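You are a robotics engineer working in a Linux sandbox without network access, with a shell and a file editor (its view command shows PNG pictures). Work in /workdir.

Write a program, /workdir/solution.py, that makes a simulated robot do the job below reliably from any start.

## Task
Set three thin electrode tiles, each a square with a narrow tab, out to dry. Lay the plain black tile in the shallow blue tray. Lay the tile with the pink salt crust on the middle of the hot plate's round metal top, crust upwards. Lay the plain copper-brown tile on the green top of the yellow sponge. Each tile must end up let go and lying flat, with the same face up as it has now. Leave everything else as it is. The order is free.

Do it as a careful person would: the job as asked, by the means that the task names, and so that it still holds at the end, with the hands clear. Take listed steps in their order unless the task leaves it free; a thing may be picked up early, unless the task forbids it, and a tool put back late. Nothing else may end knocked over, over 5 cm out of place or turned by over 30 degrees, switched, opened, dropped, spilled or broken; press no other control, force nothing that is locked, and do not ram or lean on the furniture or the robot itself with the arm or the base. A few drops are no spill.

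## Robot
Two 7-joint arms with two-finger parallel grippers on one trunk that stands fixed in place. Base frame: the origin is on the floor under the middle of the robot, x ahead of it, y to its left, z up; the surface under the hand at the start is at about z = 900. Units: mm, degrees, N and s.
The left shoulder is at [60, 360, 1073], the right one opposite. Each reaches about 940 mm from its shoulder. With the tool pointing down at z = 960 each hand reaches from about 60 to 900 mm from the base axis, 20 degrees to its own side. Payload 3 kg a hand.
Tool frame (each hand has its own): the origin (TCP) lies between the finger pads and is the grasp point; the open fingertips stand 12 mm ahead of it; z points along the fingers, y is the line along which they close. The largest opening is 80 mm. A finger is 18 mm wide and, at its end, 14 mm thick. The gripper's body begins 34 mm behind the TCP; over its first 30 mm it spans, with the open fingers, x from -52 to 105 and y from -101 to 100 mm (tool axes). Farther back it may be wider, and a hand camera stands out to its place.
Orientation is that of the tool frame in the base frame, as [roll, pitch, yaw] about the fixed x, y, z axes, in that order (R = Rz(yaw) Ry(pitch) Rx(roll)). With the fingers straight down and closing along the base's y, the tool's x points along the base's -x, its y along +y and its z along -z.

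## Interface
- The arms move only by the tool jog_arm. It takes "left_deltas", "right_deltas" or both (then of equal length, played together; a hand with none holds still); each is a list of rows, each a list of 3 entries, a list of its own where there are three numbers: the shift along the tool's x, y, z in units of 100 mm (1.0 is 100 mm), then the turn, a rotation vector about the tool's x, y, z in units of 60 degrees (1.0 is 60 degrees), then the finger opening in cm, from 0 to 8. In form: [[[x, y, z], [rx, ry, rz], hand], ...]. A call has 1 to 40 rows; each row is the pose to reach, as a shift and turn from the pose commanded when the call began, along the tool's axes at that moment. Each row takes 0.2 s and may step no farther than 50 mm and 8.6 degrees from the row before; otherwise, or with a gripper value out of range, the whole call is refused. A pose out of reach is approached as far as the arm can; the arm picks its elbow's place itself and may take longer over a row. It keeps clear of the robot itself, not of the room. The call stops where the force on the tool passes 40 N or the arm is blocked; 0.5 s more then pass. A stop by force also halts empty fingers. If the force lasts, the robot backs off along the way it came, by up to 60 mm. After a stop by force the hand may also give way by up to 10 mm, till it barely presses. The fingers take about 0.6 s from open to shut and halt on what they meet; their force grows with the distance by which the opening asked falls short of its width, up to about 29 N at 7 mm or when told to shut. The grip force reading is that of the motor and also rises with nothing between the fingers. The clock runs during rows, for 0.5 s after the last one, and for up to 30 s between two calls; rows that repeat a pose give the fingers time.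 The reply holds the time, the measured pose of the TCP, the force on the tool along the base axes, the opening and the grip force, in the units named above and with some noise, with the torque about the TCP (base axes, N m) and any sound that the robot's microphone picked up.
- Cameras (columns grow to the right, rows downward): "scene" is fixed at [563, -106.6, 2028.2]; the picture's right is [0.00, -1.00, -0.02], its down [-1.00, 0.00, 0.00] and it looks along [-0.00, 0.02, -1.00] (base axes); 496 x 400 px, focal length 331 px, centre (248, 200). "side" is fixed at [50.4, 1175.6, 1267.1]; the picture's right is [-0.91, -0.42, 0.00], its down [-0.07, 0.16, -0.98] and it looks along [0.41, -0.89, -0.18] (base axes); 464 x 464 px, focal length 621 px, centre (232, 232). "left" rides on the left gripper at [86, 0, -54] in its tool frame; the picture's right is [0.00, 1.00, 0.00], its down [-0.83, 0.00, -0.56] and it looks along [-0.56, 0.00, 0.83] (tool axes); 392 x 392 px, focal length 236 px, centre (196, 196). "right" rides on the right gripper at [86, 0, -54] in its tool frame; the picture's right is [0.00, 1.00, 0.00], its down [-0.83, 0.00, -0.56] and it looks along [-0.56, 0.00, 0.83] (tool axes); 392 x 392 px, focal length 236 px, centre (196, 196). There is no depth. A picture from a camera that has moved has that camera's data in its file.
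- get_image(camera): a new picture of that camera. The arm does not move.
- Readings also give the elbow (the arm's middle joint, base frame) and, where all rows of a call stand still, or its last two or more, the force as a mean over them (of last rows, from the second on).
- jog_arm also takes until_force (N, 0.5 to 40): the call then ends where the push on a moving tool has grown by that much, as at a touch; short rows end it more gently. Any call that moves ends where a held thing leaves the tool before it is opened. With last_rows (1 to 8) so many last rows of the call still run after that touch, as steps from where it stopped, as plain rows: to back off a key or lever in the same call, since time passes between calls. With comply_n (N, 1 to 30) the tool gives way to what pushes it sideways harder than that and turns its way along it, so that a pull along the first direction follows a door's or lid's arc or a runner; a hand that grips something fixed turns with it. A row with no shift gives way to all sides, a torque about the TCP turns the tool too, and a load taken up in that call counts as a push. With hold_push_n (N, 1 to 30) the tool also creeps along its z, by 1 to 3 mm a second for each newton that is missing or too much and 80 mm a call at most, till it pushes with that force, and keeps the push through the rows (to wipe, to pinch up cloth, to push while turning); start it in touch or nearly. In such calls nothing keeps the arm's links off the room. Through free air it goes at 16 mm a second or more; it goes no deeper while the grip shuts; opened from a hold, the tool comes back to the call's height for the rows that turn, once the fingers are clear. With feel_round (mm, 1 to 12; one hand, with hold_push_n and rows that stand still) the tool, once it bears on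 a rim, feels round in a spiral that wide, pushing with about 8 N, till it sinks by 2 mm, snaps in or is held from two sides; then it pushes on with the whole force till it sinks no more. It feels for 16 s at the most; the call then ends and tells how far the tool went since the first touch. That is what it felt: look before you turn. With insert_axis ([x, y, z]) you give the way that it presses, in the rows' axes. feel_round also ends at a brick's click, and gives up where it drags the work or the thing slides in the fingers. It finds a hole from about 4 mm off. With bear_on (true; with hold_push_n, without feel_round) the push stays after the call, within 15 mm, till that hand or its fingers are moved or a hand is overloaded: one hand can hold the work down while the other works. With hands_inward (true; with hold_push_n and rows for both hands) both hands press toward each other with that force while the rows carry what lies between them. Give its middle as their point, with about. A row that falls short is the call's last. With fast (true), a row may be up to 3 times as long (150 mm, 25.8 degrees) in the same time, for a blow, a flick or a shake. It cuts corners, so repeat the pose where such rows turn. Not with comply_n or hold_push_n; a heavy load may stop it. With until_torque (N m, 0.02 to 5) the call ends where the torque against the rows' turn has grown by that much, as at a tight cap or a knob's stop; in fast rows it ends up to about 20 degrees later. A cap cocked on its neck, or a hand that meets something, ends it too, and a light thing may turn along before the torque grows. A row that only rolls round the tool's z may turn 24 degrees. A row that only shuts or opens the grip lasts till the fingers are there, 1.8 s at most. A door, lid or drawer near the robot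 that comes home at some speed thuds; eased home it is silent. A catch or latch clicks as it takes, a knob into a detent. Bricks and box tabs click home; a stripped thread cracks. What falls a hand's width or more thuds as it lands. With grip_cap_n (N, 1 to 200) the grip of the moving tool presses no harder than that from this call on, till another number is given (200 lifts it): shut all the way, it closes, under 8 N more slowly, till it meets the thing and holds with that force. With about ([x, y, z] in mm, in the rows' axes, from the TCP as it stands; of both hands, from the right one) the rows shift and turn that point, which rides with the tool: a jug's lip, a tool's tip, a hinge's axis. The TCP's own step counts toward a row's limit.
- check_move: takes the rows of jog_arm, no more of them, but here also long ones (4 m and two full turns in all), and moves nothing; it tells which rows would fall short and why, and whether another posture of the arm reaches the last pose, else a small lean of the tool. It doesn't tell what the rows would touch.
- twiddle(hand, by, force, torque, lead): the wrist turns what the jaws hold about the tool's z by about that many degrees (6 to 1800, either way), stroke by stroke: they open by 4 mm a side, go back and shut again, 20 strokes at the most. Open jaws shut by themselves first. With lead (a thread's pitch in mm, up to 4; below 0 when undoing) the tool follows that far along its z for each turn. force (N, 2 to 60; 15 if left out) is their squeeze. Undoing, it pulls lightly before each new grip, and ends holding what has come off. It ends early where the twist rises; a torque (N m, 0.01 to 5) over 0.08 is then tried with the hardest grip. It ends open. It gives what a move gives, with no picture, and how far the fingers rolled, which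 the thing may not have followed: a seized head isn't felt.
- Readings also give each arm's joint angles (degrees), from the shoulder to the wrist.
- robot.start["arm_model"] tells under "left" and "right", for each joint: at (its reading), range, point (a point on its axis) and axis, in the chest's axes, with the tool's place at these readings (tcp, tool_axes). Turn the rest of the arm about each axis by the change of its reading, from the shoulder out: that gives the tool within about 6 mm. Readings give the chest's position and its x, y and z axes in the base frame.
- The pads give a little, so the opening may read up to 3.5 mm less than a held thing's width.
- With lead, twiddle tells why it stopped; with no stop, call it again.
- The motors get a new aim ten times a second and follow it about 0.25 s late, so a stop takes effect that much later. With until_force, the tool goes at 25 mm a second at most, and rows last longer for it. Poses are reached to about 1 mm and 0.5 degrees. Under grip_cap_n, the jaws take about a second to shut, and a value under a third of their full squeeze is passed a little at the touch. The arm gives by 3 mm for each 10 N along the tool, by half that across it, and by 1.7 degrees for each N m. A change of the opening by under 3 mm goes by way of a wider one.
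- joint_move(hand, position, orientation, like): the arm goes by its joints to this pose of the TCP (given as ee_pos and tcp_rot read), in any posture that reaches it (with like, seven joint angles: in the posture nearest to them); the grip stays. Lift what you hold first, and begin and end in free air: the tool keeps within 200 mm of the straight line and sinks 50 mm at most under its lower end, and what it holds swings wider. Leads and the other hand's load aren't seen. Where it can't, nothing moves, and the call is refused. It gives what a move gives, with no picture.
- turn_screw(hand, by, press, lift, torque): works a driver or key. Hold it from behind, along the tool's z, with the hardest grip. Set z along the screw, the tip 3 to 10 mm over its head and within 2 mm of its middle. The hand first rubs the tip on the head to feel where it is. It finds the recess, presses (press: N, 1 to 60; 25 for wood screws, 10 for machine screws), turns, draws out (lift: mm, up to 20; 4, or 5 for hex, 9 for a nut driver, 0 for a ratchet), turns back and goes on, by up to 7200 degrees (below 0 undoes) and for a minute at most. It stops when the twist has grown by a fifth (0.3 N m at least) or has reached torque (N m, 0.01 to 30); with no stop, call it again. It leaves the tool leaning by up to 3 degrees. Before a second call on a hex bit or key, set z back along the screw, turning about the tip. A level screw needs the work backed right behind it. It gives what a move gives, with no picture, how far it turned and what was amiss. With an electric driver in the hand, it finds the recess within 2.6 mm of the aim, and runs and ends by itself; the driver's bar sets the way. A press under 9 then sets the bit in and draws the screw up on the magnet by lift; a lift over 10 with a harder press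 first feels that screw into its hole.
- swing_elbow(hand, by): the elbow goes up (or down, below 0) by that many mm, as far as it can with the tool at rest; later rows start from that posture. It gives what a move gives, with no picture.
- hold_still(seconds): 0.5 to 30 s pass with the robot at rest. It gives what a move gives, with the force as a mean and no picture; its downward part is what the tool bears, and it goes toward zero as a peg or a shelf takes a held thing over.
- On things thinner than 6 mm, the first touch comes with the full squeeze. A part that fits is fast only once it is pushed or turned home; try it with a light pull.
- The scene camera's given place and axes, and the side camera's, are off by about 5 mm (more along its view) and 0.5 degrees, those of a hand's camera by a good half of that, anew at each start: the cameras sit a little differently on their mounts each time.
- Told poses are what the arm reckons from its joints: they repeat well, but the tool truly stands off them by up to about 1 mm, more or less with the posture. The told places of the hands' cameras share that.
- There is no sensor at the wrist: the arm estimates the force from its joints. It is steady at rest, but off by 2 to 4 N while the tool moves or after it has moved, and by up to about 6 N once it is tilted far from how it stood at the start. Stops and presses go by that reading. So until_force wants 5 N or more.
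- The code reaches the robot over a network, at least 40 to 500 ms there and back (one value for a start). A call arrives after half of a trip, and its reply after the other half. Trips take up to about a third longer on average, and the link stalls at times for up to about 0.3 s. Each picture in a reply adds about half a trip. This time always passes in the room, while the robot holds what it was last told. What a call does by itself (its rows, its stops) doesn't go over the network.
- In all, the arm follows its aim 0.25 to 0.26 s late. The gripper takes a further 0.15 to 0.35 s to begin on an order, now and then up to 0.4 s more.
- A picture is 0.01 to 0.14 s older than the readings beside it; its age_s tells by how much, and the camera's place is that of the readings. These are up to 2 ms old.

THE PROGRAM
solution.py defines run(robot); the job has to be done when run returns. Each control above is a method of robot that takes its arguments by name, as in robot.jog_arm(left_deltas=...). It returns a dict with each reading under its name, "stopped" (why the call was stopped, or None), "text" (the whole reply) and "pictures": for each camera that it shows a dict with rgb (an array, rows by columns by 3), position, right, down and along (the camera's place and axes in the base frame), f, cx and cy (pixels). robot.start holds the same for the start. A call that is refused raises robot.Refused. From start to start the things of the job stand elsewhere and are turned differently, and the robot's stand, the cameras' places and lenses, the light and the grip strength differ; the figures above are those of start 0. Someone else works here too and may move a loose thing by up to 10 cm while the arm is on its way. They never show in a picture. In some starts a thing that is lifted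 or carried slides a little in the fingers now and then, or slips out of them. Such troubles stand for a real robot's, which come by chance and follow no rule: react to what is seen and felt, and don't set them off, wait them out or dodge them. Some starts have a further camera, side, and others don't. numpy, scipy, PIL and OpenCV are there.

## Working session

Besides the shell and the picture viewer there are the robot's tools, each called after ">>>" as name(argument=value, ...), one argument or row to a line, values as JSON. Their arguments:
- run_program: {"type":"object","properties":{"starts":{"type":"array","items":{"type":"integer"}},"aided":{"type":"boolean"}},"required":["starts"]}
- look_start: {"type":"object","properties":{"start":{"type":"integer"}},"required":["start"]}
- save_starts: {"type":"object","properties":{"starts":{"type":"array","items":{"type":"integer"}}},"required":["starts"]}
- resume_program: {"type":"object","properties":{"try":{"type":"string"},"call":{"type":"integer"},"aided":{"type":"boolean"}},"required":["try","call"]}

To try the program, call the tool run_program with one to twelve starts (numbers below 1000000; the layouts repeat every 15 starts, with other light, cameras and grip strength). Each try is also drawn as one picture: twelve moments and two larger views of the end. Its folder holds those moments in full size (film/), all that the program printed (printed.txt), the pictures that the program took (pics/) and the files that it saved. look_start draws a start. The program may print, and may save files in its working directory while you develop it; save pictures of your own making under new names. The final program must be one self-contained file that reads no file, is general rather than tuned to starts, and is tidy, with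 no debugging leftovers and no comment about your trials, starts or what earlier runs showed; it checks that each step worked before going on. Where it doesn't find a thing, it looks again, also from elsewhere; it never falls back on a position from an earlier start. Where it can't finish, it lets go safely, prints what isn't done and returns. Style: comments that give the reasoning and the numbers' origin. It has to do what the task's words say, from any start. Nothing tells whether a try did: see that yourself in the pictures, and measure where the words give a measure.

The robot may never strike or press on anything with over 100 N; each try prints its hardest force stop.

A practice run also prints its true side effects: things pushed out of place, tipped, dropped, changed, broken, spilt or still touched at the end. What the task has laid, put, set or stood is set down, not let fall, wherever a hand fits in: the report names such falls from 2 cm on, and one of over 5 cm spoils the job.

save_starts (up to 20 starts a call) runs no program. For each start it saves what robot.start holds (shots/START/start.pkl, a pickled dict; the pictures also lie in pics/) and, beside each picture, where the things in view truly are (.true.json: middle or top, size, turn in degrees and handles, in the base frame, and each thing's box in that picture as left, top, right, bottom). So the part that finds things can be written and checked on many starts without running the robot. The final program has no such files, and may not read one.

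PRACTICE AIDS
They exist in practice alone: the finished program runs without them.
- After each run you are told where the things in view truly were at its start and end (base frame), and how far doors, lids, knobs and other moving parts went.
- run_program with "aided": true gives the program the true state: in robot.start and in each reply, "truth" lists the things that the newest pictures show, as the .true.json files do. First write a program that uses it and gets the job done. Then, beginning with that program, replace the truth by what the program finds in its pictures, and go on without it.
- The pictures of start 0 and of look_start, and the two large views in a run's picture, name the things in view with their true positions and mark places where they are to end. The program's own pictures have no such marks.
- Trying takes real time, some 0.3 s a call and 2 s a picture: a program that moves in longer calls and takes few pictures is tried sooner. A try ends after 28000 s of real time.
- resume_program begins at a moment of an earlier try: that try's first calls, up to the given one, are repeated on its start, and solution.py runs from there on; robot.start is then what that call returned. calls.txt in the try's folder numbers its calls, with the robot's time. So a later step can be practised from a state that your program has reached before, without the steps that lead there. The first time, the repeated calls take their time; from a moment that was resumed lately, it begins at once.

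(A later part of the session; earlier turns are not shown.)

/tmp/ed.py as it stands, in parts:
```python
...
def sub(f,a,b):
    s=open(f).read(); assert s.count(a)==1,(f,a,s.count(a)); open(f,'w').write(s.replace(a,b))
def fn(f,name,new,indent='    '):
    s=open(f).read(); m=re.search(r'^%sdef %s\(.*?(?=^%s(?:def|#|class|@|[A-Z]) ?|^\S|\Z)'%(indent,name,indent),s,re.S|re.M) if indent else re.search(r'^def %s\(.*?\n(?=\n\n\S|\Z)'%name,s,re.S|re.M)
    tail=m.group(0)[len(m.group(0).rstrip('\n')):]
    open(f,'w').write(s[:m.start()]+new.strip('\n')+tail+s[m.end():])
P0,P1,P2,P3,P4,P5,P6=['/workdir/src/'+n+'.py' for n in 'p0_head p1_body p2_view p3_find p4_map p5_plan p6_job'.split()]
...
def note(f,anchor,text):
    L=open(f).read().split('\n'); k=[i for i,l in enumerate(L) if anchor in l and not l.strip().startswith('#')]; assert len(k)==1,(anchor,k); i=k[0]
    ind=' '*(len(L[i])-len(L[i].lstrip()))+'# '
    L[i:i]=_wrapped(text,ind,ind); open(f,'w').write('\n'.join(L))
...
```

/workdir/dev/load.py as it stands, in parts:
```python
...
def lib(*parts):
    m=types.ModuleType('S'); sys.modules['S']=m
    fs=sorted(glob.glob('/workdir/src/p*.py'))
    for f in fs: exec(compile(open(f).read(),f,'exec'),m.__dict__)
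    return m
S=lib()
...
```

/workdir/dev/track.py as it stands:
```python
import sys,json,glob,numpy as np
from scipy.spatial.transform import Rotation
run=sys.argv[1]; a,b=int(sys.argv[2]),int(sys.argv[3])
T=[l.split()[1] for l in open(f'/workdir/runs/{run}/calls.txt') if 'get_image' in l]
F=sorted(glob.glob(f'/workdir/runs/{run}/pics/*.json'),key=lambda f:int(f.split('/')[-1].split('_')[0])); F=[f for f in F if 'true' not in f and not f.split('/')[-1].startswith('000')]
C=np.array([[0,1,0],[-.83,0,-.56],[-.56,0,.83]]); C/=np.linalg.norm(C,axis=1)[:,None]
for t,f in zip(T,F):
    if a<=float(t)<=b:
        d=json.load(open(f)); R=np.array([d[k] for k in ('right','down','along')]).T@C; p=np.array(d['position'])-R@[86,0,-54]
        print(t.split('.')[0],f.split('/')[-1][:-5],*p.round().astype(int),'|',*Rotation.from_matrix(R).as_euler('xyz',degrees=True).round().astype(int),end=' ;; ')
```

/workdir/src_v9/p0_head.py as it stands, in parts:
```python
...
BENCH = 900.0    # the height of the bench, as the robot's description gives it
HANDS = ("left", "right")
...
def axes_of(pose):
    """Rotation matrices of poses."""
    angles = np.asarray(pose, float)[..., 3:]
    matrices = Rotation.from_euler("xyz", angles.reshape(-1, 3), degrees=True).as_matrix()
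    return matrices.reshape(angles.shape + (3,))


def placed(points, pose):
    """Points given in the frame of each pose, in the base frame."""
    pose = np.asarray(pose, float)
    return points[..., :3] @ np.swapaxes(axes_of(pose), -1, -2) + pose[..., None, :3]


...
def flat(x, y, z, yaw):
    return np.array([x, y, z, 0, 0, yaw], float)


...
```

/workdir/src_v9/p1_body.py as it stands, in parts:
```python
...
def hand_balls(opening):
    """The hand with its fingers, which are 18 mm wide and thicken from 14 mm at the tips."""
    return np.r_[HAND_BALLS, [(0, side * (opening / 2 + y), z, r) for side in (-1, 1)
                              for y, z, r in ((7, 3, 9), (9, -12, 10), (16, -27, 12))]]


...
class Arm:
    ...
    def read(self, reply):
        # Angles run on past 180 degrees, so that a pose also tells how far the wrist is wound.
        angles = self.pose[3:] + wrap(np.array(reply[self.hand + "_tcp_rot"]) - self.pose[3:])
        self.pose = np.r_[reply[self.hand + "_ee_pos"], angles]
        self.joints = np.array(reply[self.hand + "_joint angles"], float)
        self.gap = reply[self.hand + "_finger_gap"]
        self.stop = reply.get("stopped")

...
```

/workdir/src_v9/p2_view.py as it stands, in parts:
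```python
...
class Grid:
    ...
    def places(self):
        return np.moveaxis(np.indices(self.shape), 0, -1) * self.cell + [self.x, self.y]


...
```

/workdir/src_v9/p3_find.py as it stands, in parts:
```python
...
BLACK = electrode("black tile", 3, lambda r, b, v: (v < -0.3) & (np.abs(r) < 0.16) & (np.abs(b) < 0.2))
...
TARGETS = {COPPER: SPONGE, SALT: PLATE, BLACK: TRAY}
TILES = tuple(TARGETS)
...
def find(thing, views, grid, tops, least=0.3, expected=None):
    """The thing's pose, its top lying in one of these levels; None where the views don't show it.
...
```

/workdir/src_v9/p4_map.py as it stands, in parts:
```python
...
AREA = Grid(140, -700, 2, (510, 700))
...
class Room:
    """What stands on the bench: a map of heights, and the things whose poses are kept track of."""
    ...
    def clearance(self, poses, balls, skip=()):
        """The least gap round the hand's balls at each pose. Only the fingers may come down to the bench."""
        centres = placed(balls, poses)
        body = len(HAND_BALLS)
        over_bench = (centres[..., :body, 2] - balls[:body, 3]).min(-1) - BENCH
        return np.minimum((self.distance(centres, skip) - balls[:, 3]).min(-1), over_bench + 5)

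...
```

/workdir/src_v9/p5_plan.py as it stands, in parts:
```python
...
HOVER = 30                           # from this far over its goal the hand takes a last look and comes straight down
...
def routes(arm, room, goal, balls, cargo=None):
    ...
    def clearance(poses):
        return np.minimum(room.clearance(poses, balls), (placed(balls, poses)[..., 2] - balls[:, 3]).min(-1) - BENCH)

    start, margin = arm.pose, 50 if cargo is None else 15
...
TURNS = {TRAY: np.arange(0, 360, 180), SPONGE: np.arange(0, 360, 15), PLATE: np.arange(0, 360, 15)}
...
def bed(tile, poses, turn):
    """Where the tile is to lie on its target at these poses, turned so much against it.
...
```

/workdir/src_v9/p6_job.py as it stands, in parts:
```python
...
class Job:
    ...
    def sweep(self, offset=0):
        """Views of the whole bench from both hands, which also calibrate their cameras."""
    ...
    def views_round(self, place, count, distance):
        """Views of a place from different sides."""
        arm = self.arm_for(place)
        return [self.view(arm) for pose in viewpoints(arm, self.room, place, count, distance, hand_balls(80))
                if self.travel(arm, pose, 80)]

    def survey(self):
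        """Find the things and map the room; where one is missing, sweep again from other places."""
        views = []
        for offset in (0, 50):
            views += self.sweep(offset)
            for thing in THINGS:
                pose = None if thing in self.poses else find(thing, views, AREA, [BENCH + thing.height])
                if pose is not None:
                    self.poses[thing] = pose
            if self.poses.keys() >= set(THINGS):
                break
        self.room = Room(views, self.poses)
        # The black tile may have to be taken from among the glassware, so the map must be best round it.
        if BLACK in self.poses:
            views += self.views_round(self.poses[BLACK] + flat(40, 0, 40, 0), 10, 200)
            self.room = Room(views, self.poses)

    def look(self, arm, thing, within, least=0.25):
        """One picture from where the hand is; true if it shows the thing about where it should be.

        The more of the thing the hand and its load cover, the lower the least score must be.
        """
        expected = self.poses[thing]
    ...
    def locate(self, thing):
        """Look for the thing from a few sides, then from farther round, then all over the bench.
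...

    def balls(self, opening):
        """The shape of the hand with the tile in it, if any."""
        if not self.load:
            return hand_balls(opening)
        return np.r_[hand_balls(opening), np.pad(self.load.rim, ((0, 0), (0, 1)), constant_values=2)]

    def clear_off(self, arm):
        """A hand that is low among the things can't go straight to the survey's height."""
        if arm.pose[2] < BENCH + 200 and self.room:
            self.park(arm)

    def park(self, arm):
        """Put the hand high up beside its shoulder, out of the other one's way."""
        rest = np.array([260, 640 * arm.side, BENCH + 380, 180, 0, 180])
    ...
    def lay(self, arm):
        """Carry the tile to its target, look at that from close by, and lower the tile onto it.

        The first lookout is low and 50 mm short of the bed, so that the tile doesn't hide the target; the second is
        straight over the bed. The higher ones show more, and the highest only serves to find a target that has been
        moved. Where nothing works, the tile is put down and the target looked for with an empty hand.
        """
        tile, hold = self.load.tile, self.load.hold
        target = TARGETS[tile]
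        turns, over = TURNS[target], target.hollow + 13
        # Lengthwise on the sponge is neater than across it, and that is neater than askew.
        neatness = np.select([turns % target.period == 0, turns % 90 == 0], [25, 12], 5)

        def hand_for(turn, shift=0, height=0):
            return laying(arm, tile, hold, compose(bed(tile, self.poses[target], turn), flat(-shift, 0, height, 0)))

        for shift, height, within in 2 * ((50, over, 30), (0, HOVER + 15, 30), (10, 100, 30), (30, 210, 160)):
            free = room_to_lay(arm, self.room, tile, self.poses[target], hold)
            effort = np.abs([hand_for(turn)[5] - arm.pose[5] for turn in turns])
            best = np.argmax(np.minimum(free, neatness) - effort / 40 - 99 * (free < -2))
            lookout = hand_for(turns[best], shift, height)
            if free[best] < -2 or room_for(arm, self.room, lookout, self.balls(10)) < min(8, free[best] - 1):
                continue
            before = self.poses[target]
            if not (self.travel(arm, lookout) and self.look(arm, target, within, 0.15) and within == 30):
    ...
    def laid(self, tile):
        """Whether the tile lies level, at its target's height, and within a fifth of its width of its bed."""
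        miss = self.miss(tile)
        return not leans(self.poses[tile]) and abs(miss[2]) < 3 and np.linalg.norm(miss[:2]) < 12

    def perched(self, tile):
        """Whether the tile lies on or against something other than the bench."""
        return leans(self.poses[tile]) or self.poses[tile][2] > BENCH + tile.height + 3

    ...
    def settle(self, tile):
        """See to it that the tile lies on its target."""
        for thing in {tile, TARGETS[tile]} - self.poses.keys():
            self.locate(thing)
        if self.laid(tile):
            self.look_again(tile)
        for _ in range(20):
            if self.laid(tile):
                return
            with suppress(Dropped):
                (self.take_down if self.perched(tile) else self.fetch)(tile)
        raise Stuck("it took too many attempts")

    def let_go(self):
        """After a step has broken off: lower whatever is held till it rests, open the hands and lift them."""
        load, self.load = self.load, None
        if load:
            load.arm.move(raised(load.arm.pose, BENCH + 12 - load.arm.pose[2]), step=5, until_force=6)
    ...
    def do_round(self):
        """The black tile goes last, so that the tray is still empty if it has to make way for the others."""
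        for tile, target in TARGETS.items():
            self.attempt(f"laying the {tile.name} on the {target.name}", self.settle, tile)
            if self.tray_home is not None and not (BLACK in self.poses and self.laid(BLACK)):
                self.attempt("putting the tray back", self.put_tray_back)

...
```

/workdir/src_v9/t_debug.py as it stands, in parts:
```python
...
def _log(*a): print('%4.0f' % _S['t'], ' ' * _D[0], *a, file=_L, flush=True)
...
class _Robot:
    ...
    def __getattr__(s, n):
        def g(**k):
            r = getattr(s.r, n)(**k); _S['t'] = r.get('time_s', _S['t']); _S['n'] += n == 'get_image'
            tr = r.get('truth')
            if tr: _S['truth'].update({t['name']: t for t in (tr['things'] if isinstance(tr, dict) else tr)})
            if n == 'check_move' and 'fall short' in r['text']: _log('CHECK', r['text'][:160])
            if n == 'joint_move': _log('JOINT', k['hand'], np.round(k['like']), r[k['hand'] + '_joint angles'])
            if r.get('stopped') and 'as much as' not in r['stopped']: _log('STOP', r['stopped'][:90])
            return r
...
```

View /tmp/a.png

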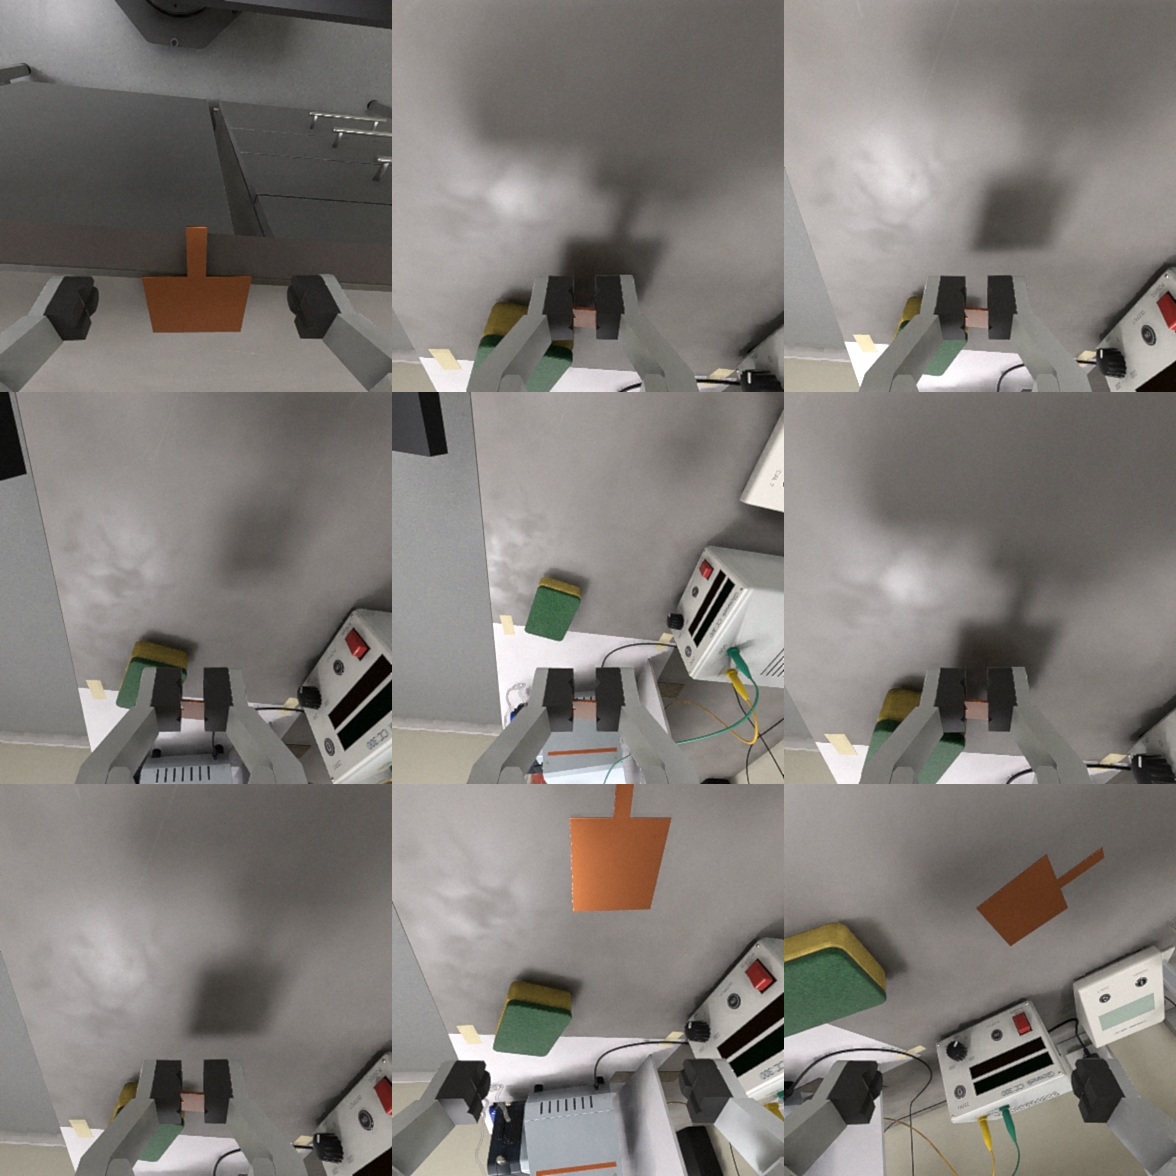

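```bash
cd /workdir; python dev/track.py 035_start80 230 330 | tr ';' '\n' | grep -v '^ *$' | tr '\n' ';'; echo; grep -h inhand runs/*/log.txt | grep -o 'tilt [0-9.]*' | sort | uniq -c | sort -k3 -n | tr '\n' ';'; echo; grep inhand runs/*/log.txt | awk '{for(i=1;i<=NF;i++) if($i=="tilt" && $(i+1)!="None" && $(i+1)+0>3) print}' | cut -c1-150 | head -30; sed -n 1,170p src/p1_body.py
```

```text
252 169_right 482 -225 1006 | -176 15 160 ; 256 172_right 493 -298 994 | 156 24 -148 ; 263 176_right 546 -343 1031 | -155 24 -28 ; 277 181_right 468 -174 943 | 180 0 -10 ; 284 186_right 430 -158 913 | -180 0 -6 ; 286 188_right 378 -141 913 | 180 0 0 ; 288 190_right 376 -141 939 | 180 0 0 ; 300 196_right 322 -137 936 | -180 0 176 ; 319 206_right 468 -447 958 | 180 0 101 ;
    142 tilt 0;      6 tilt 1;      6 tilt 2;      4 tilt 3;      6 tilt 4;      2 tilt 5;      4 tilt 6;      1 tilt 7;      1 tilt 8;      1 tilt 10;      1 tilt 22;
runs/018_start1/log.txt: 354    inhand err 0.8 -0.0 -0.7 z968.0 exp z953.5 tilt 22 gap 9.1
runs/020_start34/log.txt: 570    inhand err -1.6 -0.3 0.5 z932.0 exp z936.0 tilt 6 gap 8.6
runs/020_start36/log.txt:1010    inhand err -0.3 0.4 -0.2 z996.0 exp z999.3 tilt 8 gap 9.0
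runs/023_start39/log.txt: 587    inhand err -1.0 -0.5 0.0 z997.0 exp z1000.7 tilt 6 gap 8.7
runs/023_start39/log.txt: 744    inhand err -0.2 1.2 -0.1 z932.0 exp z935.9 tilt 5 gap 8.7
runs/023_start46/log.txt: 531    inhand err 3.0 1.2 -0.2 z997.0 exp z1000.6 tilt 6 gap 9.0
runs/024_start8/log.txt: 602    inhand err 3.8 0.9 -0.3 z933.0 exp z935.1 tilt 4 gap 9.0
runs/025_start13/log.txt: 709    inhand err -0.4 1.1 0.2 z998.0 exp z1000.8 tilt 6 gap 9.0
runs/025_start2/log.txt: 934    inhand err 0.4 1.7 -0.3 z933.0 exp z936.5 tilt 5 gap 8.7
runs/026_start13/log.txt: 929    inhand err -2.6 -0.3 0.4 z934.0 exp z936.0 tilt 4 gap 9.0
runs/026_start2/log.txt: 318    inhand err 1.2 -1.8 0.5 z946.0 exp z951.4 tilt 10 gap 8.7
runs/026_start2/log.txt: 511    inhand err 0.1 0.3 -0.5 z950.0 exp z952.0 tilt 4 gap 8.7
runs/026_start2/log.txt: 514    inhand err 0.1 0.7 -0.0 z1026.0 exp z1028.6 tilt 4 gap 8.7
runs/026_start2/log.txt: 716    inhand err -0.3 1.0 0.1 z998.0 exp z1001.8 tilt 4 gap 8.7
runs/031_start2/log.txt:1240    inhand err 1.1 1.4 0.8 z933.0 exp z936.4 tilt 4 gap 8.7
runs/031_start2/log.txt:1320    inhand err 1.0 -1.4 0.6 z931.0 exp z936.1 tilt 7 gap 8.7


# ---- The robot -----------------------------------------------------------------------------------------------------

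def ball_row(a, b, radius, count):
    """Balls (x, y, z, radius) in a line from a to b. All shapes of the robot are made of such balls."""
    return [(*p, radius) for p in np.linspace(a, b, count)]


# The hand without its fingers, in the tool's frame. By the robot's description its body begins 34 mm behind the TCP
# and spans 200 mm along y, and the camera is at (86, 0, -54); the other sizes are measured on the hand. Line by
# line: the body; the camera and its bracket; a lug on the far side; the flange.
HAND_BALLS = np.array(
    [ball for z, r in ((-52, 19), (-75, 22), (-97, 24))
     for ball in ball_row((0, r - 104, z), (0, 104 - r, z), r, 11)]
    + ball_row((92, -4, -65), (92, 4, -65), 19, 2) + ball_row((35, 0, -92), (70, 0, -75), 9, 3)
    + [(-40, y, z, 13) for y in (-7, 7) for z in (-54, -74)]
    + ball_row((0, 0, -127), (0, 0, -157), 44, 2) + ball_row((0, -64, -132), (0, 64, -132), 28, 2))


def hand_balls(opening):
    """The hand with its fingers, which are 18 mm wide and thicken from 14 mm at the tips."""
    return np.r_[HAND_BALLS, [(0, side * (opening / 2 + y), z, r) for side in (-1, 1)
                              for y, z, r in ((7, 3, 9), (9, -12, 10), (16, -27, 12))]]


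class Chain:
    """An arm's joints and links, to tell beforehand what it reaches and where its forearm will be."""

    def __init__(self, start, hand):
        model = start["arm_model"][hand]
        chest, origin = np.array(start["chest axes"], float).T, np.array(start["chest position"])
        self.rest = np.array(model["at"])
        # The joints keep 3 degrees off their stops. The robot also won't stretch the elbow out or lean the upper arm
        # far back: 34 and -65 degrees are about where check_move begins to object.
        self.limits = np.array(model["range"], float) + [3, -3]
        self.limits[3, 0], self.limits[1, 0] = 34, -65
        self.points = np.array(model["point"]) @ chest.T + origin
        self.axes = unit(np.array(model["axis"]) @ chest.T)
        self.tcp = chest @ model["tcp"] + origin
        self.tool = Rotation.from_matrix(chest @ np.array(model["tool_axes"]).T).as_matrix()
        self.home = pose_of(self.tcp, self.tool, np.array([0, 0, 0, 180, 0, 180]))
        # The two links that come near the bench, with sizes measured on the arm, by the joint that carries them.
        wrist, flange, down = self.points[5], self.points[6], self.tool[:, 2]
        ahead = self.axes[4] * np.sign(self.axes[4] @ (wrist - self.points[3]))
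        side = self.axes[5] * -np.sign(self.axes[5, 1] * self.points[0, 1])
        forearm = (ball_row(wrist + 40 * side, wrist + 80 * side, 48, 2)
                   + ball_row(wrist - 200 * ahead + 15 * side, wrist - 330 * ahead, 57, 3)
                   + ball_row(wrist - 45 * ahead + 92 * side, wrist - 160 * ahead + 65 * side, 40, 4))
        knuckle = (ball_row(wrist, flange - 107 * down, 48, 3)
                   + ball_row(flange - 149 * down, flange - 87 * down, 46, 2))
        self.balls = {4: np.array(forearm), 5: np.array(knuckle)}

    def frames(self, joints):
        """For rows of joint angles: the turn and shift of each link against the model's posture."""
        turn, shift, frames = np.eye(3), np.zeros(3), []
        for angle, axis, point in zip(np.radians(joints - self.rest).T, self.axes, self.points):
            step = Rotation.from_rotvec(angle[:, None] * axis).as_matrix()
            shift = shift + (turn @ (point - step @ point)[..., None])[..., 0]
            turn = turn @ step
            frames.append((turn, shift))
        return frames

    def solve(self, poses, joints, rounds=3):
        """Joint angles for the poses by damped Newton steps, and the miss that is left in mm.

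        A radian counts as 300 mm, about a link's length. Steps of 0.4 radians at most keep it from flipping over.
        """
        wanted = axes_of(poses)
        for _ in range(rounds):
            frames = self.frames(joints)
            turn, shift = frames[-1]
            tcp = turn @ self.tcp + shift
            twist = Rotation.from_matrix(wanted @ np.swapaxes(turn @ self.tool, 1, 2)).as_rotvec()
            error = np.c_[(poses[:, :3] - tcp) / 300, twist]
            jacobian = np.stack([np.c_[np.cross(r @ a, tcp - r @ p - t) / 300, r @ a]
                                 for (r, t), a, p in zip(frames, self.axes, self.points)], 1)
            square = np.swapaxes(jacobian, 1, 2) @ jacobian + 0.002 * np.eye(6)
            step = (jacobian @ np.linalg.solve(square, error[..., None]))[..., 0]
            step /= np.maximum(1, np.abs(step).max(1, keepdims=True) / 0.4)
            joints = np.clip(joints + np.degrees(step), *self.limits.T)
        return joints, 300 * np.linalg.norm(error, axis=1)

    def reach(self, poses):
        """Follows the way from the model's posture to each pose, and so ends in the posture that jogging gives."""
        joints = np.tile(self.rest, (len(poses), 1))
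        for share in np.linspace(0, 1, 9)[1:]:
            joints, _ = self.solve(self.home + share * (poses - self.home), joints, 1)
        return self.solve(poses, joints, 5)

    def link_balls(self, joints):
        frames = self.frames(joints)
        centres = [balls[:, :3] @ np.swapaxes(frames[i][0], 1, 2) + frames[i][1][:, None]
                   for i, balls in self.balls.items()]
        return np.concatenate(centres, 1), np.concatenate([b[:, 3] for b in self.balls.values()])


class Arm:
    """One arm: its last readings, and moves given as poses in the base frame."""

    def __init__(self, robot, hand):
        self.robot, self.hand, self.chain = robot, hand, Chain(robot.start, hand)
        self.side = 1 if hand == "left" else -1
        # The yaw of a hand that points down, with the last joint in the middle of its range.
        self.middle = 180 - 70 * self.side
        self.mount = np.zeros(6)    # the shift and turn by which its camera sits off
        self.grey = None            # the bench's colour in its camera
        self.opening = 80.0
        self.pose = np.array([0, 0, 0, 180, 0, 180.0])
        self.read(robot.start)

    def read(self, reply):
        # Angles run on past 180 degrees, so that a pose also tells how far the wrist is wound.
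        angles = self.pose[3:] + wrap(np.array(reply[self.hand + "_tcp_rot"]) - self.pose[3:])
        self.pose = np.r_[reply[self.hand + "_ee_pos"], angles]
        self.joints = np.array(reply[self.hand + "_joint angles"], float)
        self.gap = reply[self.hand + "_finger_gap"]
        self.stop = reply.get("stopped")

    def unwound(self, poses):
        """The same poses with their yaws inside the wrist's range."""
        return np.concatenate([poses[..., :5], self.middle + wrap(poses[..., 5:] - self.middle)], -1)

    def rows(self, poses):
        """The rows of jog_arm that lead through these poses: in the tool's axes, per 100 mm and 60 degrees."""
        axes = axes_of(self.pose)
        shifts = (poses[:, :3] - self.pose[:3]) @ axes / 100
        turns = Rotation.from_matrix(axes.T @ axes_of(poses)).as_rotvec(degrees=True)
        # A rotation vector flips at half a turn; the rows must run on smoothly.
        for i in range(1, len(turns)):
            if np.linalg.norm(turns[i] - turns[i - 1]) > 180:
                turns[i] -= 360 * unit(turns[i])
        return {self.hand + "_deltas": [[s.tolist(), (t / 60).tolist(), self.opening / 10]
                                        for s, t in zip(shifts, turns)]}

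    def reaches(self, path):
        """The robot's own verdict on a path, thinned out to the 40 rows that a call takes."""
        rows = self.rows(path[::-int(np.ceil(len(path) / 40))][::-1])
        return "fall short" not in self.robot.check_move(**rows)["text"]

    def straighten(self):
        """Jogging lets the elbow drift. Bring it back to the posture that the plans reckon with."""
        usual = self.chain.reach(self.pose[None])[0][0]
        if np.abs(usual - self.joints).max() > 15:
            with suppress(self.robot.Refused):
                self.read(self.robot.joint_move(hand=self.hand, position=self.pose[:3].tolist(),
                                                orientation=wrap(self.pose[3:]).tolist(), like=usual.tolist()))

    def move(self, *path, step=45, opening=None, wait=0, **options):
        """Go through the poses, step mm a row, and stay for wait rows; true if the hand got there.

        The steps keep under jog_arm's limits of 50 mm and 8.6 degrees a row and 40 rows a call.
        """
        self.opening = self.opening if opening is None else float(opening)
        path = [self.pose, *path] + [path[-1]] * wait
        poses = in_steps(path, step, 8)
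        for part in np.array_split(poses, int(np.ceil(len(poses) / 36))):
            part = np.r_[in_steps([self.pose, part[0]], 49, 8.4), part[1:]]
            before = self.pose
            reply = self.robot.jog_arm(**self.rows(part), **options)
            self.read(reply)
            # A call may turn the hand by over half a turn, so the winding is taken from the nearest row.
            passed = np.r_[[before], part]
            apart = (np.linalg.norm(passed[:, :3] - self.pose[:3], axis=1)
                     + 100 * np.linalg.norm(axes_of(passed) - axes_of(self.pose), axis=(1, 2)))
            self.pose = pose_of(self.pose[:3], axes_of(self.pose), passed[apart.argmin()])
            # A push of 10 N bends the arm by 3 mm; 12 mm off means out of reach or blocked.
            if self.stop or np.linalg.norm(self.pose[:3] - part[-1, :3]) > 12:
                return False
        return True
```

```bash
cd /workdir; python - <<'E'
exec(open('/tmp/ed.py').read())
fn(P6,'survey','''
    def survey(self):
        """Find the things that are still to be dealt with, and map the room.

        Where one of them is missing, sweep again from other places.
        """
        views, missing = [], [thing for tile in TILES if not self.laid(tile) for thing in (tile, TARGETS[tile])]
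        for offset in (0, 50):
            views += self.sweep(offset)
            for thing in missing.copy():
                pose = find(thing, views, AREA, [BENCH + thing.height])
                if pose is not None:
                    self.note(thing, pose)
                    missing.remove(thing)
            if not missing:
                break
        self.room = Room(views, self.poses)
        # The black tile may have to be taken from among the glassware, so the map must be best round it.
        if BLACK in self.poses:
            views += self.views_round(self.poses[BLACK] + flat(40, 0, 40, 0), 10, 200)
            self.room = Room(views, self.poses)
''')
fn(P6,'balls','''
    def balls(self, opening):
        """The shape of the hand with the tile in it, if any.

        A tile may sag about the line between the pads, so its rim is added once more, 15 degrees lower, as points
        without a radius. With the clearance of a route, that allows for a sag of over 20 degrees.
        """
        if not self.load:
            return hand_balls(opening)
        rim = self.load.rim
        sagged = rim - np.outer(np.linalg.norm(rim[:, ::2], axis=1) * np.sin(np.radians(15)), axes_of(self.load.hold)[2])
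        return np.r_[hand_balls(opening), np.insert(rim, 3, 2, 1), np.insert(sagged, 3, 0, 1)]
''')
sub(P6,'''        sagged = rim - np.outer(np.linalg.norm(rim[:, ::2], axis=1) * np.sin(np.radians(15)), axes_of(self.load.hold)[2])
''','''        sagged = rim - np.sin(np.radians(15)) * np.outer(np.hypot(*rim[:, ::2].T), axes_of(self.load.hold)[2])
''')
sub(P5,'''        return np.minimum(room.clearance(poses, balls), (placed(balls, poses)[..., 2] - balls[:, 3]).min(-1) - BENCH)
''','''        # A sagging tile may brush the bench, so the points without a radius don't count for the height over it.
        solid = balls[balls[:, 3] > 0]
        return np.minimum(room.clearance(poses, balls), (placed(solid, poses)[..., 2] - solid[:, 3]).min(-1) - BENCH)
''')
sub(P6,'''        The first lookout is low and 50 mm short of the bed, so that the tile doesn't hide the target; the second is
        straight over the bed. The higher ones show more, and the highest only serves to find a target that has been
        moved. Where nothing works, the tile is put down and the target looked for with an empty hand.
''','''        At the first lookout the tile is 50 mm past its bed, so that it doesn't hide the target; at the second it is
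        straight over it. The higher ones show more, and the highest only serves to find a target that has been
        moved. Where nothing works, the tile is put down and the target looked for with an empty hand.
''')
sub(P6,'''        turns, over = TURNS[target], target.hollow + 13
''','''        # At 47 mm over its bed a sagging tile still clears the target, and one that slips falls under the 50 allowed.
        turns, over = TURNS[target], 46 - self.load.grip.depth
''')
sub(P6,'((50, over, 30), (0, HOVER + 15, 30), (10, 100, 30), (30, 210, 160))','((50, over, 30), (0, over, 30), (10, 100, 30), (30, 210, 160))')
sub(P6,'''        miss = self.miss(tile)
        return not leans''','''        if not self.poses.keys() >= {tile, TARGETS[tile]}:
            return False
        miss = self.miss(tile)
        return not leans''')
sub(P6,'if self.tray_home is not None and not (BLACK in self.poses and self.laid(BLACK)):','if self.tray_home is not None and not self.laid(BLACK):')
sub(P6,'''            with suppress(Dropped):
                (self.take_down if self.perched(tile) else self.fetch)(tile)
''','''            try:
                (self.take_down if self.perched(tile) else self.fetch)(tile)
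            except Dropped:
                # The tile may have slipped out by catching on its target, and have shifted that.
                if not self.perched(tile):
                    self.locate(TARGETS[tile])
''')
E
grep -n "THINGS\|suppress" src/p*.py; cat src/t_slip.py src/t_moved.py; sed -n 1,145p src/p0_head.py
```

```text
src/p0_head.py:17:from contextlib import suppress
src/p1_body.py:145:            with suppress(self.robot.Refused):
src/p6_job.py:31:THINGS = (*TILES, *TARGETS.values())

_look0 = Job.look
_done = set()
def _look(self, arm, thing, within, least=0.25):
    r = _look0(self, arm, thing, within, least)
    if self.load and within == 30 and self.load.tile not in _done:
        _done.add(self.load.tile); _log('FORCED SLIP')
        pose = held_at(arm.pose, self.load.hold); s = SHIFT[self.load.tile]
        arm.move(arm.pose + (compose(pose, flat(s, 0, 0, 0)) - pose), wait=1)
        arm.move(arm.pose, opening=20, wait=3); self.check_hold(arm)
    return r
SHIFT = {COPPER: float(np.random.default_rng().uniform(-5, 12)), SALT: float(np.random.default_rng().uniform(-12, 10)), BLACK: float(np.random.default_rng().uniform(5, 35))}
Job.look = _look

_sv = Job.survey
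_lay0 = Job.lay
_done = set()
def _lay(self, arm):
    tile = self.load.tile; target = TARGETS[tile]
    if target is not PLATE and tile not in _done:
        _done.add(tile); a = np.random.default_rng(int(self.poses[target][1] * 100) % 1000).uniform(-1.6, 1.6)
        self.poses[target] = self.poses[target] + flat(-30 * np.cos(a) * 0 + 60 * np.cos(a), 95 * np.sin(a) + 30 * np.sign(a), 0, 15)
        _log('CORRUPT', _f(self.poses[target]))
    return _lay0(self, arm)
Job.lay = _lay
"""Lay three electrode tiles out to dry: black in the tray, salt on the hot plate, copper on the sponge.

1. Both hand cameras sweep over the bench. The pictures give the poses of the tiles and their targets, and a map of
   everything else, of which hands and forearms are then kept clear.
2. The copper and the salt tile are 1 mm thick, too thin to be pinched off the bench. A hand presses on each and
   slides it to the bench's front edge till its tab sticks out, and there the tab is gripped.
3. The black tile is 3 mm thick and is gripped by its tab where it lies. Where the hand has no room for that, the
   tile is first dragged out with a fingertip or lifted out by its sides.
4. A tile is carried low, lowered onto its target and let go. New pictures tell whether it lies well; if it doesn't,
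   or has slipped out on the way, it is fetched again from wherever it has got to.
5. A tray or a beaker that had to make way is put back.

Units are mm, degrees and N. A pose is [x, y, z, roll, pitch, yaw]. A thing's own frame lies in the middle of its top;
a tile's lies in the middle of its square, with x along the tab. A "hold" is the hand's pose in a thing's frame. The
"worth" of a plan is its least clearance in mm, less a little for its effort.
"""
from contextlib import suppress
from copy import copy
from dataclasses import dataclass
from itertools import combinations, product

import cv2
import numpy as np
from scipy import ndimage
from scipy.optimize import least_squares
from scipy.sparse.csgraph import dijkstra
from scipy.spatial import cKDTree
from scipy.spatial.transform import Rotation

BENCH = 900.0    # the height of the bench, as the robot's description gives it
HANDS = ("left", "right")
CHANCE = np.random.default_rng(0)


# ---- Poses and searches --------------------------------------------------------------------------------------------

def unit(v):
    return v / np.linalg.norm(v, axis=-1, keepdims=True)


def wrap(angle, period=360):
    return (angle + period / 2) % period - period / 2


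def axes_of(pose):
    """Rotation matrices of poses."""
    angles = np.asarray(pose, float)[..., 3:]
    matrices = Rotation.from_euler("xyz", angles.reshape(-1, 3), degrees=True).as_matrix()
    return matrices.reshape(angles.shape + (3,))


def placed(points, pose):
    """Points given in the frame of each pose, in the base frame."""
    pose = np.asarray(pose, float)
    return points[..., :3] @ np.swapaxes(axes_of(pose), -1, -2) + pose[..., None, :3]


def pose_of(place, axes, rough):
    """Poses from places and rotation matrices, their angles within half a turn of the rough ones."""
    angles = Rotation.from_matrix(axes.reshape(-1, 3, 3)).as_euler("xyz", degrees=True).reshape(place.shape)
    return np.concatenate([place, rough[..., 3:] + wrap(angles - rough[..., 3:])], -1)


def compose(pose, hold):
    """The hand's pose in the base frame from its pose (the hold) in the frame of a thing."""
    return pose_of(placed(hold[..., None, :], pose)[..., 0, :], axes_of(pose) @ axes_of(hold), pose + hold)


def hold_of(pose, hand):
    """The hand's pose in the frame of a thing that lies at this pose."""
    return pose_of((hand - pose)[:3] @ axes_of(pose), axes_of(pose).T @ axes_of(hand), hand - pose)


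def held_at(hand, hold):
    """Where the thing is, given the hand's pose and the hold."""
    axes = axes_of(hand) @ axes_of(hold).T
    return pose_of(hand[:3] - axes @ hold[:3], axes, hand - hold)


def flat(x, y, z, yaw):
    return np.array([x, y, z, 0, 0, yaw], float)


def levelled(pose):
    return pose * [1, 1, 1, 0, 0, 1]


def leans(pose):
    """Whether a tile is tilted by more than the 2 to 3 degrees that a fit to its outline can be off."""
    return np.hypot(*pose[3:5]) > 5


def raised(pose, height):
    return pose + np.array([0, 0, height, 0, 0, 0])


def in_steps(path, shift, turn):
    """The poses along a path, at most so many mm and degrees apart; the first is left out."""
    poses = []
    for a, b in zip(path, path[1:]):
        roll, pitch, yaw = np.abs(b - a)[3:]
        # Roll and yaw add up where the tool is pitched.
        steps = max(1, np.linalg.norm((b - a)[:3]) / shift, np.hypot(roll + yaw, pitch) / turn)
        poses.extend(np.linspace(a, b, int(np.ceil(steps)) + 1)[1:])
    return np.array(poses)


def evolve(score, low, high, count=800, seeds=()):
    """The point between low and high with the best score, and that score.

    Clearance among clutter has many local peaks, so the search begins with random guesses all over. The best ones
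    then breed for 20 rounds, in steps that shrink from 16 % to 1.4 % of the range.
    """
    low, high = np.array(low, float), np.array(high, float)
    guesses = np.array([*seeds, *CHANCE.uniform(low, high, (count, len(low)))])
    # Batches of 300 keep the arrays inside the score small.
    values = np.concatenate([score(part) for part in np.array_split(guesses, count // 300)])
    for fade in 0.88 ** np.arange(20):
        best = np.argsort(-values)[:int(2 + count / 40 * fade ** 1.3)]
        guesses, values = guesses[best], values[best]
        shape = (len(best), int(8 / fade ** 0.7), len(low))
        steps = CHANCE.normal(0, 0.16 * fade, shape) * (CHANCE.random(shape) < max(0.3, 1.5 / len(low)))
        children = np.clip(guesses[:, None] + steps * (high - low), low, high)
        scores = score(children.reshape(-1, len(low))).reshape(shape[:2])
        better = scores.max(1) > values
        guesses[better] = children[better, scores[better].argmax(1)]
        values = np.maximum(values, scores.max(1))
    return guesses[values.argmax()], values.max()


def spread(score, places, low, high, rounds):
    """The best score at each of many places; each place also tries what suits its neighbours."""
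    low, high, count = np.array(low, float), np.array(high, float), len(places)
    neighbours = cKDTree(places).query(places, range(1, min(count, 13) + 1))[1]
    best, values = np.zeros((count, len(low))), np.full(count, -np.inf)
    for i in range(rounds):
        guesses = CHANCE.uniform(low, high, best.shape)
        # A dozen blind rounds come first, and every eighth stays blind, so that far peaks are still found.
        if i > 12 and i % 8:
            steps = CHANCE.normal(0, 0.25 * 0.03 ** (i / rounds), best.shape) * (CHANCE.random(best.shape) < 0.5)
            guesses = np.clip(best[CHANCE.permuted(neighbours, axis=1)[:, 0]] + steps * (high - low), low, high)
        scores = score(guesses)
        better = scores > values
        best[better], values[better] = guesses[better], scores[better]
    return best, values
```

```bash
cd /workdir; python - <<'E'
exec(open('/tmp/ed.py').read())
sub(P6,'THINGS = (*TILES, *TARGETS.values())\n','')
sub('/workdir/dev/load.py','S=lib()\n','S=lib(); S.THINGS=(*S.TILES,*S.TARGETS.values())\n')
sub('/workdir/src/t_debug.py',"_log('STOP', r['stopped'][:90])","_log('STOP', r['stopped'][:90], n, *[(h[0], r[h + '_ee_pos'], r[h + '_tcp_rot'], r[h + '_ft_force'], r[h + '_torque']) for h in HANDS if h + '_deltas' in k], list(k)[1:], r['text'][:300] if 'force' in r['stopped'] else '')")
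E
./build.sh; python dev/undef.py; cat dev/odd.sh dev/lg.sh
```

```text
undefined set()
attrs set()
unused {'__getattr__'}
#!/bin/bash
# anomalies of runs
for r in "$@"; do echo "== $r"; python - $r <<'P'
import sys,re
last=''
for l in open('/workdir/runs/%s/log.txt'%sys.argv[1]):
    t=re.sub(' +',' ',l.rstrip()).replace(' 0 0 ',' ').replace(' 180 0 ',' ').replace(' 180 -0 ',' ')
    m=re.search(r'err (\S+) (\S+) (\S+)',t); bad=False
    if m:
        x,y,a=map(float,m.groups()); bad=max(abs(x),abs(y))>(3.5 if 'inhand' in t else 5) or (abs(a)>5 and 'sponge' not in t)
    m=re.search(r'tilt (\S+)',t)
    if m and m.group(1)!='None' and float(m.group(1))>4: bad=True
    m=re.search(r'lower .* = (\S+)',t)
    if m and abs(float(m.group(1)))>2.4: bad=True
    if 'CHECK' in t:
        t=re.sub(r'left hand would fall short: row [0-9, ]*|right hand would fall short: row [0-9, ]*|row \d+: ','',t)
        if 'CHECK' in last: continue
    if bad or re.search(r'STOP|NONE|go .*False|CHECK|Trace|Error|let_go|move_vessel|shift_v|move_tray|set_aside|pick |room ',t): print(t[:125])
    last=t
P
done
#!/bin/bash
# lg.sh run from to
awk -v a=${2:-0} -v b=${3:-99999} '$1>=a && $1<=b' /workdir/runs/$1/log.txt | grep -v "go .* = True\|best grip\|JOINT\|plan_slide\|  = True\|inhand" | sed 's/  */ /g; s/ 0 0 / /; s/ 180 -\?0 / /' | cut -c1-${W:-140}
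```

>>> run_program(
  starts=[79,104,121],
  aided=true,
)

```text
start 79: the program ran to its end; ended at 756 s after 385 calls; force stops 0; side effects: none; picture: runs/036_start79/film.png
truly, at the start (base frame, mm): graphite electrode middle [786.0, -95.0, 901.0], turned 5.0 degrees; parts tray middle [487.0, 396.0, 911.0], turned -99.0 degrees; salt-crusted titanium electrode middle [627.0, 87.0, 900.0], turned -98.0 degrees; hot plate top [680.0, 400.0, 980.0], turned -90.0 degrees; copper electrode middle [466.0, 48.0, 900.0], turned 5.0 degrees; sponge middle [438.0, -512.0, 916.0]; red screw cap middle [600.0, -250.0, 971.0], turned -90.0 degrees; yellow screw cap middle [605.0, -175.0, 971.0], turned -90.0 degrees; white screw cap middle [590.0, -308.0, 971.0], turned -90.0 degrees; red buffer jar middle [600.0, -250.0, 937.0], turned -90.0 degrees; yellow buffer jar middle [605.0, -175.0, 937.0], turned -90.0 degrees; meter probe middle [685.0, -324.0, 985.0], turned -90.0 degrees; sample jar middle [590.0, -308.0, 937.0], turned -90.0 degrees; heat knob middle [576.0, 360.0, 932.0], turned to 0.0 degrees (shut 0.0, open 270.0); thumb nut middle [595.0, -80.0, 933.0], turned -90.0 degrees; meter power key middle [645.0, -375.0, 934.0], slid to -0.0 (shut 0.0, open 2.0)
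truly, at the end (base frame, mm): graphite electrode middle [476.0, 382.0, 905.0], turned -17.0 degrees; parts tray middle [474.0, 384.0, 911.0], turned -106.0 degrees; salt-crusted titanium electrode middle [671.0, 399.0, 980.0], turned -90.0 degrees; hot plate top [680.0, 400.0, 980.0], turned -90.0 degrees; copper electrode middle [438.0, -506.0, 933.0], turned -170.0 degrees; sponge middle [438.0, -512.0, 916.0]; green test lead middle [536.0, -767.0, 1095.0]; tube clamp lever middle [374.0, -885.0, 1010.0], turned to -0.0 degrees (shut 0.0, open 70.0); green banana plug middle [627.0, -602.0, 1025.0], turned -90.0 degrees
truly, parts that move: heat knob turns from 0 (shut) to 270 (open) degrees: 0 at the start, 0 to 0 on the way, 0 at the end; meter power key slides from 0 (shut) to 2 (open) mm: -0 at the start, -0 to -0 on the way, -0 at the end; bench scale tare button slides from 0 (shut) to 2 (open) mm: -0 at the start, -0 to -0 on the way, -0 at the end; bath time knob turns from 0 (shut) to 270 (open) degrees: 0 at the start, 0 to 0 on the way, 0 at the end; top bench drawers bench drawer slides from 0 (shut) to 475 (open) mm: 0 at the start, 0 to 0 on the way, 0 at the end; bath start key slides from 0 (shut) to 2 (open) mm: -0 at the start, -0 to -0 on the way, -0 at the end; supply power switch turns from -12 (shut) to 12 (open) degrees: -12 at the start, -12 to -12 on the way, -12 at the end; output key slides from 0 (shut) to 2 (open) mm: -0 at the start, -0 to -0 on the way, -0 at the end

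start 104: the program ran to its end; ended at 1149 s after 463 calls; force stops 0; side effects: small beaker was pushed out of place; picture: runs/036_start104/film.png
truly, at the start (base frame, mm): graphite electrode middle [880.0, 182.0, 901.0], turned -58.0 degrees; parts tray middle [393.0, 215.0, 911.0], turned -127.0 degrees; salt-crusted titanium electrode middle [527.0, 188.0, 900.0], turned -98.0 degrees; hot plate top [580.0, 500.0, 980.0], turned -90.0 degrees; copper electrode middle [388.0, -47.0, 900.0], turned 82.0 degrees; sponge middle [315.0, -313.0, 916.0]; dial middle [700.0, -145.0, 948.0], turned to 0.0 degrees (shut 0.0, open 355.0); yellow screw cap middle [505.0, -75.0, 971.0], turned -90.0 degrees; meter probe middle [585.0, -224.0, 985.0], turned -90.0 degrees; large beaker middle [770.0, -40.0, 947.0], turned -90.0 degrees; thumb nut middle [575.0, 20.0, 933.0], turned -90.0 degrees; kitchen timer middle [700.0, -145.0, 917.0], turned -90.0 degrees; red screw cap middle [500.0, -150.0, 971.0], turned -90.0 degrees; yellow buffer jar middle [505.0, -75.0, 937.0], turned -90.0 degrees; heat knob middle [476.0, 460.0, 932.0], turned to 0.0 degrees (shut 0.0, open 270.0); hot plate middle [573.0, 500.0, 940.0], turned -90.0 degrees
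truly, at the end (base frame, mm): graphite electrode middle [354.0, 305.0, 905.0], turned -30.0 degrees; parts tray middle [353.0, 304.0, 911.0], turned -120.0 degrees; salt-crusted titanium electrode middle [571.0, 498.0, 980.0], turned -90.0 degrees; hot plate top [580.0, 500.0, 980.0], turned -90.0 degrees; copper electrode middle [311.0, -307.0, 933.0], turned -146.0 degrees; sponge middle [315.0, -313.0, 916.0]; green test lead middle [436.0, -667.0, 1095.0]; pump direction switch middle [313.0, -795.0, 1039.0], turned to 0.0 degrees (shut -25.0, open 25.0); flow cell middle [301.0, -897.0, 1143.0], turned -90.0 degrees; tube clamp lever middle [274.0, -785.0, 1010.0], turned to -0.0 degrees (shut 0.0, open 70.0); pump speed knob middle [338.0, -866.0, 1041.0], turned to 135.0 degrees (shut 0.0, open 270.0); yellow test lead middle [490.0, -827.0, 1087.0]; peristaltic pump middle [364.0, -820.0, 982.0], turned -73.0 degrees; green banana plug middle [527.0, -502.0, 1025.0], turned -90.0 degrees; yellow banana plug middle [545.0, -540.0, 1025.0], turned -90.0 degrees; counter zero key middle [500.0, -542.0, 983.0], slid to -0.0 (shut 0.0, open 2.0)
truly, parts that move: dial turns from 0 (shut) to 355 (open) degrees: 0 at the start, 0 to 0 on the way, 0 at the end; heat knob turns from 0 (shut) to 270 (open) degrees: 0 at the start, 0 to 0 on the way, 0 at the end; bench scale tare button slides from 0 (shut) to 2 (open) mm: -0 at the start, -0 to -0 on the way, -0 at the end; bath time knob turns from 0 (shut) to 270 (open) degrees: 0 at the start, 0 to 0 on the way, 0 at the end; calibration key slides from 0 (shut) to 2 (open) mm: -0 at the start, -0 to -0 on the way, -0 at the end; counter zero key slides from 0 (shut) to 2 (open) mm: -0 at the start, -0 to -0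 on the way, -0 at the end; supply power switch turns from -12 (shut) to 12 (open) degrees: -12 at the start, -12 to -12 on the way, -12 at the end; output key slides from 0 (shut) to 2 (open) mm: -0 at the start, -0 to -0 on the way, -0 at the end
Not done: putting the beaker back; it could not be gripped.

start 121: the program ran to its end; ended at 1052 s after 424 calls; force stops 1, the hardest at 40 N; side effects: none; picture: runs/036_start121/film.png
truly, at the start (base frame, mm): graphite electrode middle [861.0, -142.0, 901.0], turned 164.0 degrees; parts tray middle [280.0, 220.0, 911.0], turned -23.0 degrees; salt-crusted titanium electrode middle [527.0, 87.0, 900.0], turned -98.0 degrees; hot plate top [580.0, 400.0, 980.0], turned -90.0 degrees; copper electrode middle [255.0, -199.0, 900.0], turned 71.0 degrees; sponge middle [345.0, -361.0, 916.0]; red screw cap middle [500.0, -250.0, 971.0], turned -90.0 degrees; white screw cap middle [490.0, -308.0, 971.0], turned -90.0 degrees; yellow screw cap middle [505.0, -175.0, 971.0], turned -90.0 degrees; bench scale tare button middle [511.0, 176.0, 919.0], slid to -0.0 (shut 0.0, open 2.0); bench scale middle [585.0, 225.0, 909.0], turned -90.0 degrees; meter probe middle [585.0, -324.0, 985.0], turned -90.0 degrees; red buffer jar middle [500.0, -250.0, 937.0], turned -90.0 degrees; sample jar middle [490.0, -308.0, 937.0], turned -90.0 degrees; heat knob middle [476.0, 360.0, 932.0], turned to 0.0 degrees (shut 0.0, open 270.0); yellow buffer jar middle [505.0, -175.0, 937.0], turned -90.0 degrees
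truly, at the end (base frame, mm): graphite electrode middle [282.0, 219.0, 905.0], turned 66.0 degrees; parts tray middle [280.0, 220.0, 911.0], turned -23.0 degrees; salt-crusted titanium electrode middle [571.0, 401.0, 980.0], turned -90.0 degrees; hot plate top [580.0, 400.0, 980.0], turned -90.0 degrees; copper electrode middle [349.0, -369.0, 933.0], turned 18.0 degrees; sponge middle [345.0, -361.0, 916.0]; green test lead middle [436.0, -767.0, 1095.0]; pump direction switch middle [313.0, -895.0, 1039.0], turned to 0.0 degrees (shut -25.0, open 25.0); tube clamp lever middle [274.0, -885.0, 1010.0], turned to -0.0 degrees (shut 0.0, open 70.0); green banana plug middle [527.0, -602.0, 1025.0], turned -90.0 degrees; yellow banana plug middle [545.0, -640.0, 1025.0], turned -90.0 degrees; counter zero key middle [500.0, -642.0, 983.0], slid to -0.0 (shut 0.0, open 2.0); flow cell middle [300.0, -997.0, 1143.0], turned -90.0 degrees; current knob middle [491.0, -630.0, 936.0], turned to 0.0 degrees (shut 0.0, open 270.0); yellow test lead middle [489.0, -927.0, 1087.0]; pump inlet tube middle [265.0, -872.0, 933.0]
truly, parts that move: bench scale tare button slides from 0 (shut) to 2 (open) mm: -0 at the start, -0 to -0 on the way, -0 at the end; heat knob turns from 0 (shut) to 270 (open) degrees: 0 at the start, 0 to 0 on the way, 0 at the end; bath time knob turns from 0 (shut) to 270 (open) degrees: 0 at the start, 0 to 0 on the way, 0 at the end; current knob turns from 0 (shut) to 270 (open) degrees: 0 at the start, 0 to 0 on the way, 0 at the end; bath start key slides from 0 (shut) to 2 (open) mm: -0 at the start, -0 to -0 on the way, -0 at the end; calibration key slides from 0 (shut) to 2 (open) mm: -0 at the start, -0 to -0 on the way, -0 at the end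; meter power key slides from 0 (shut) to 2 (open) mm: -0 at the start, -0 to -0 on the way, -0 at the end; supply power switch turns from -12 (shut) to 12 (open) degrees: -12 at the start, -12 to -12 on the way, -12 at the end
```

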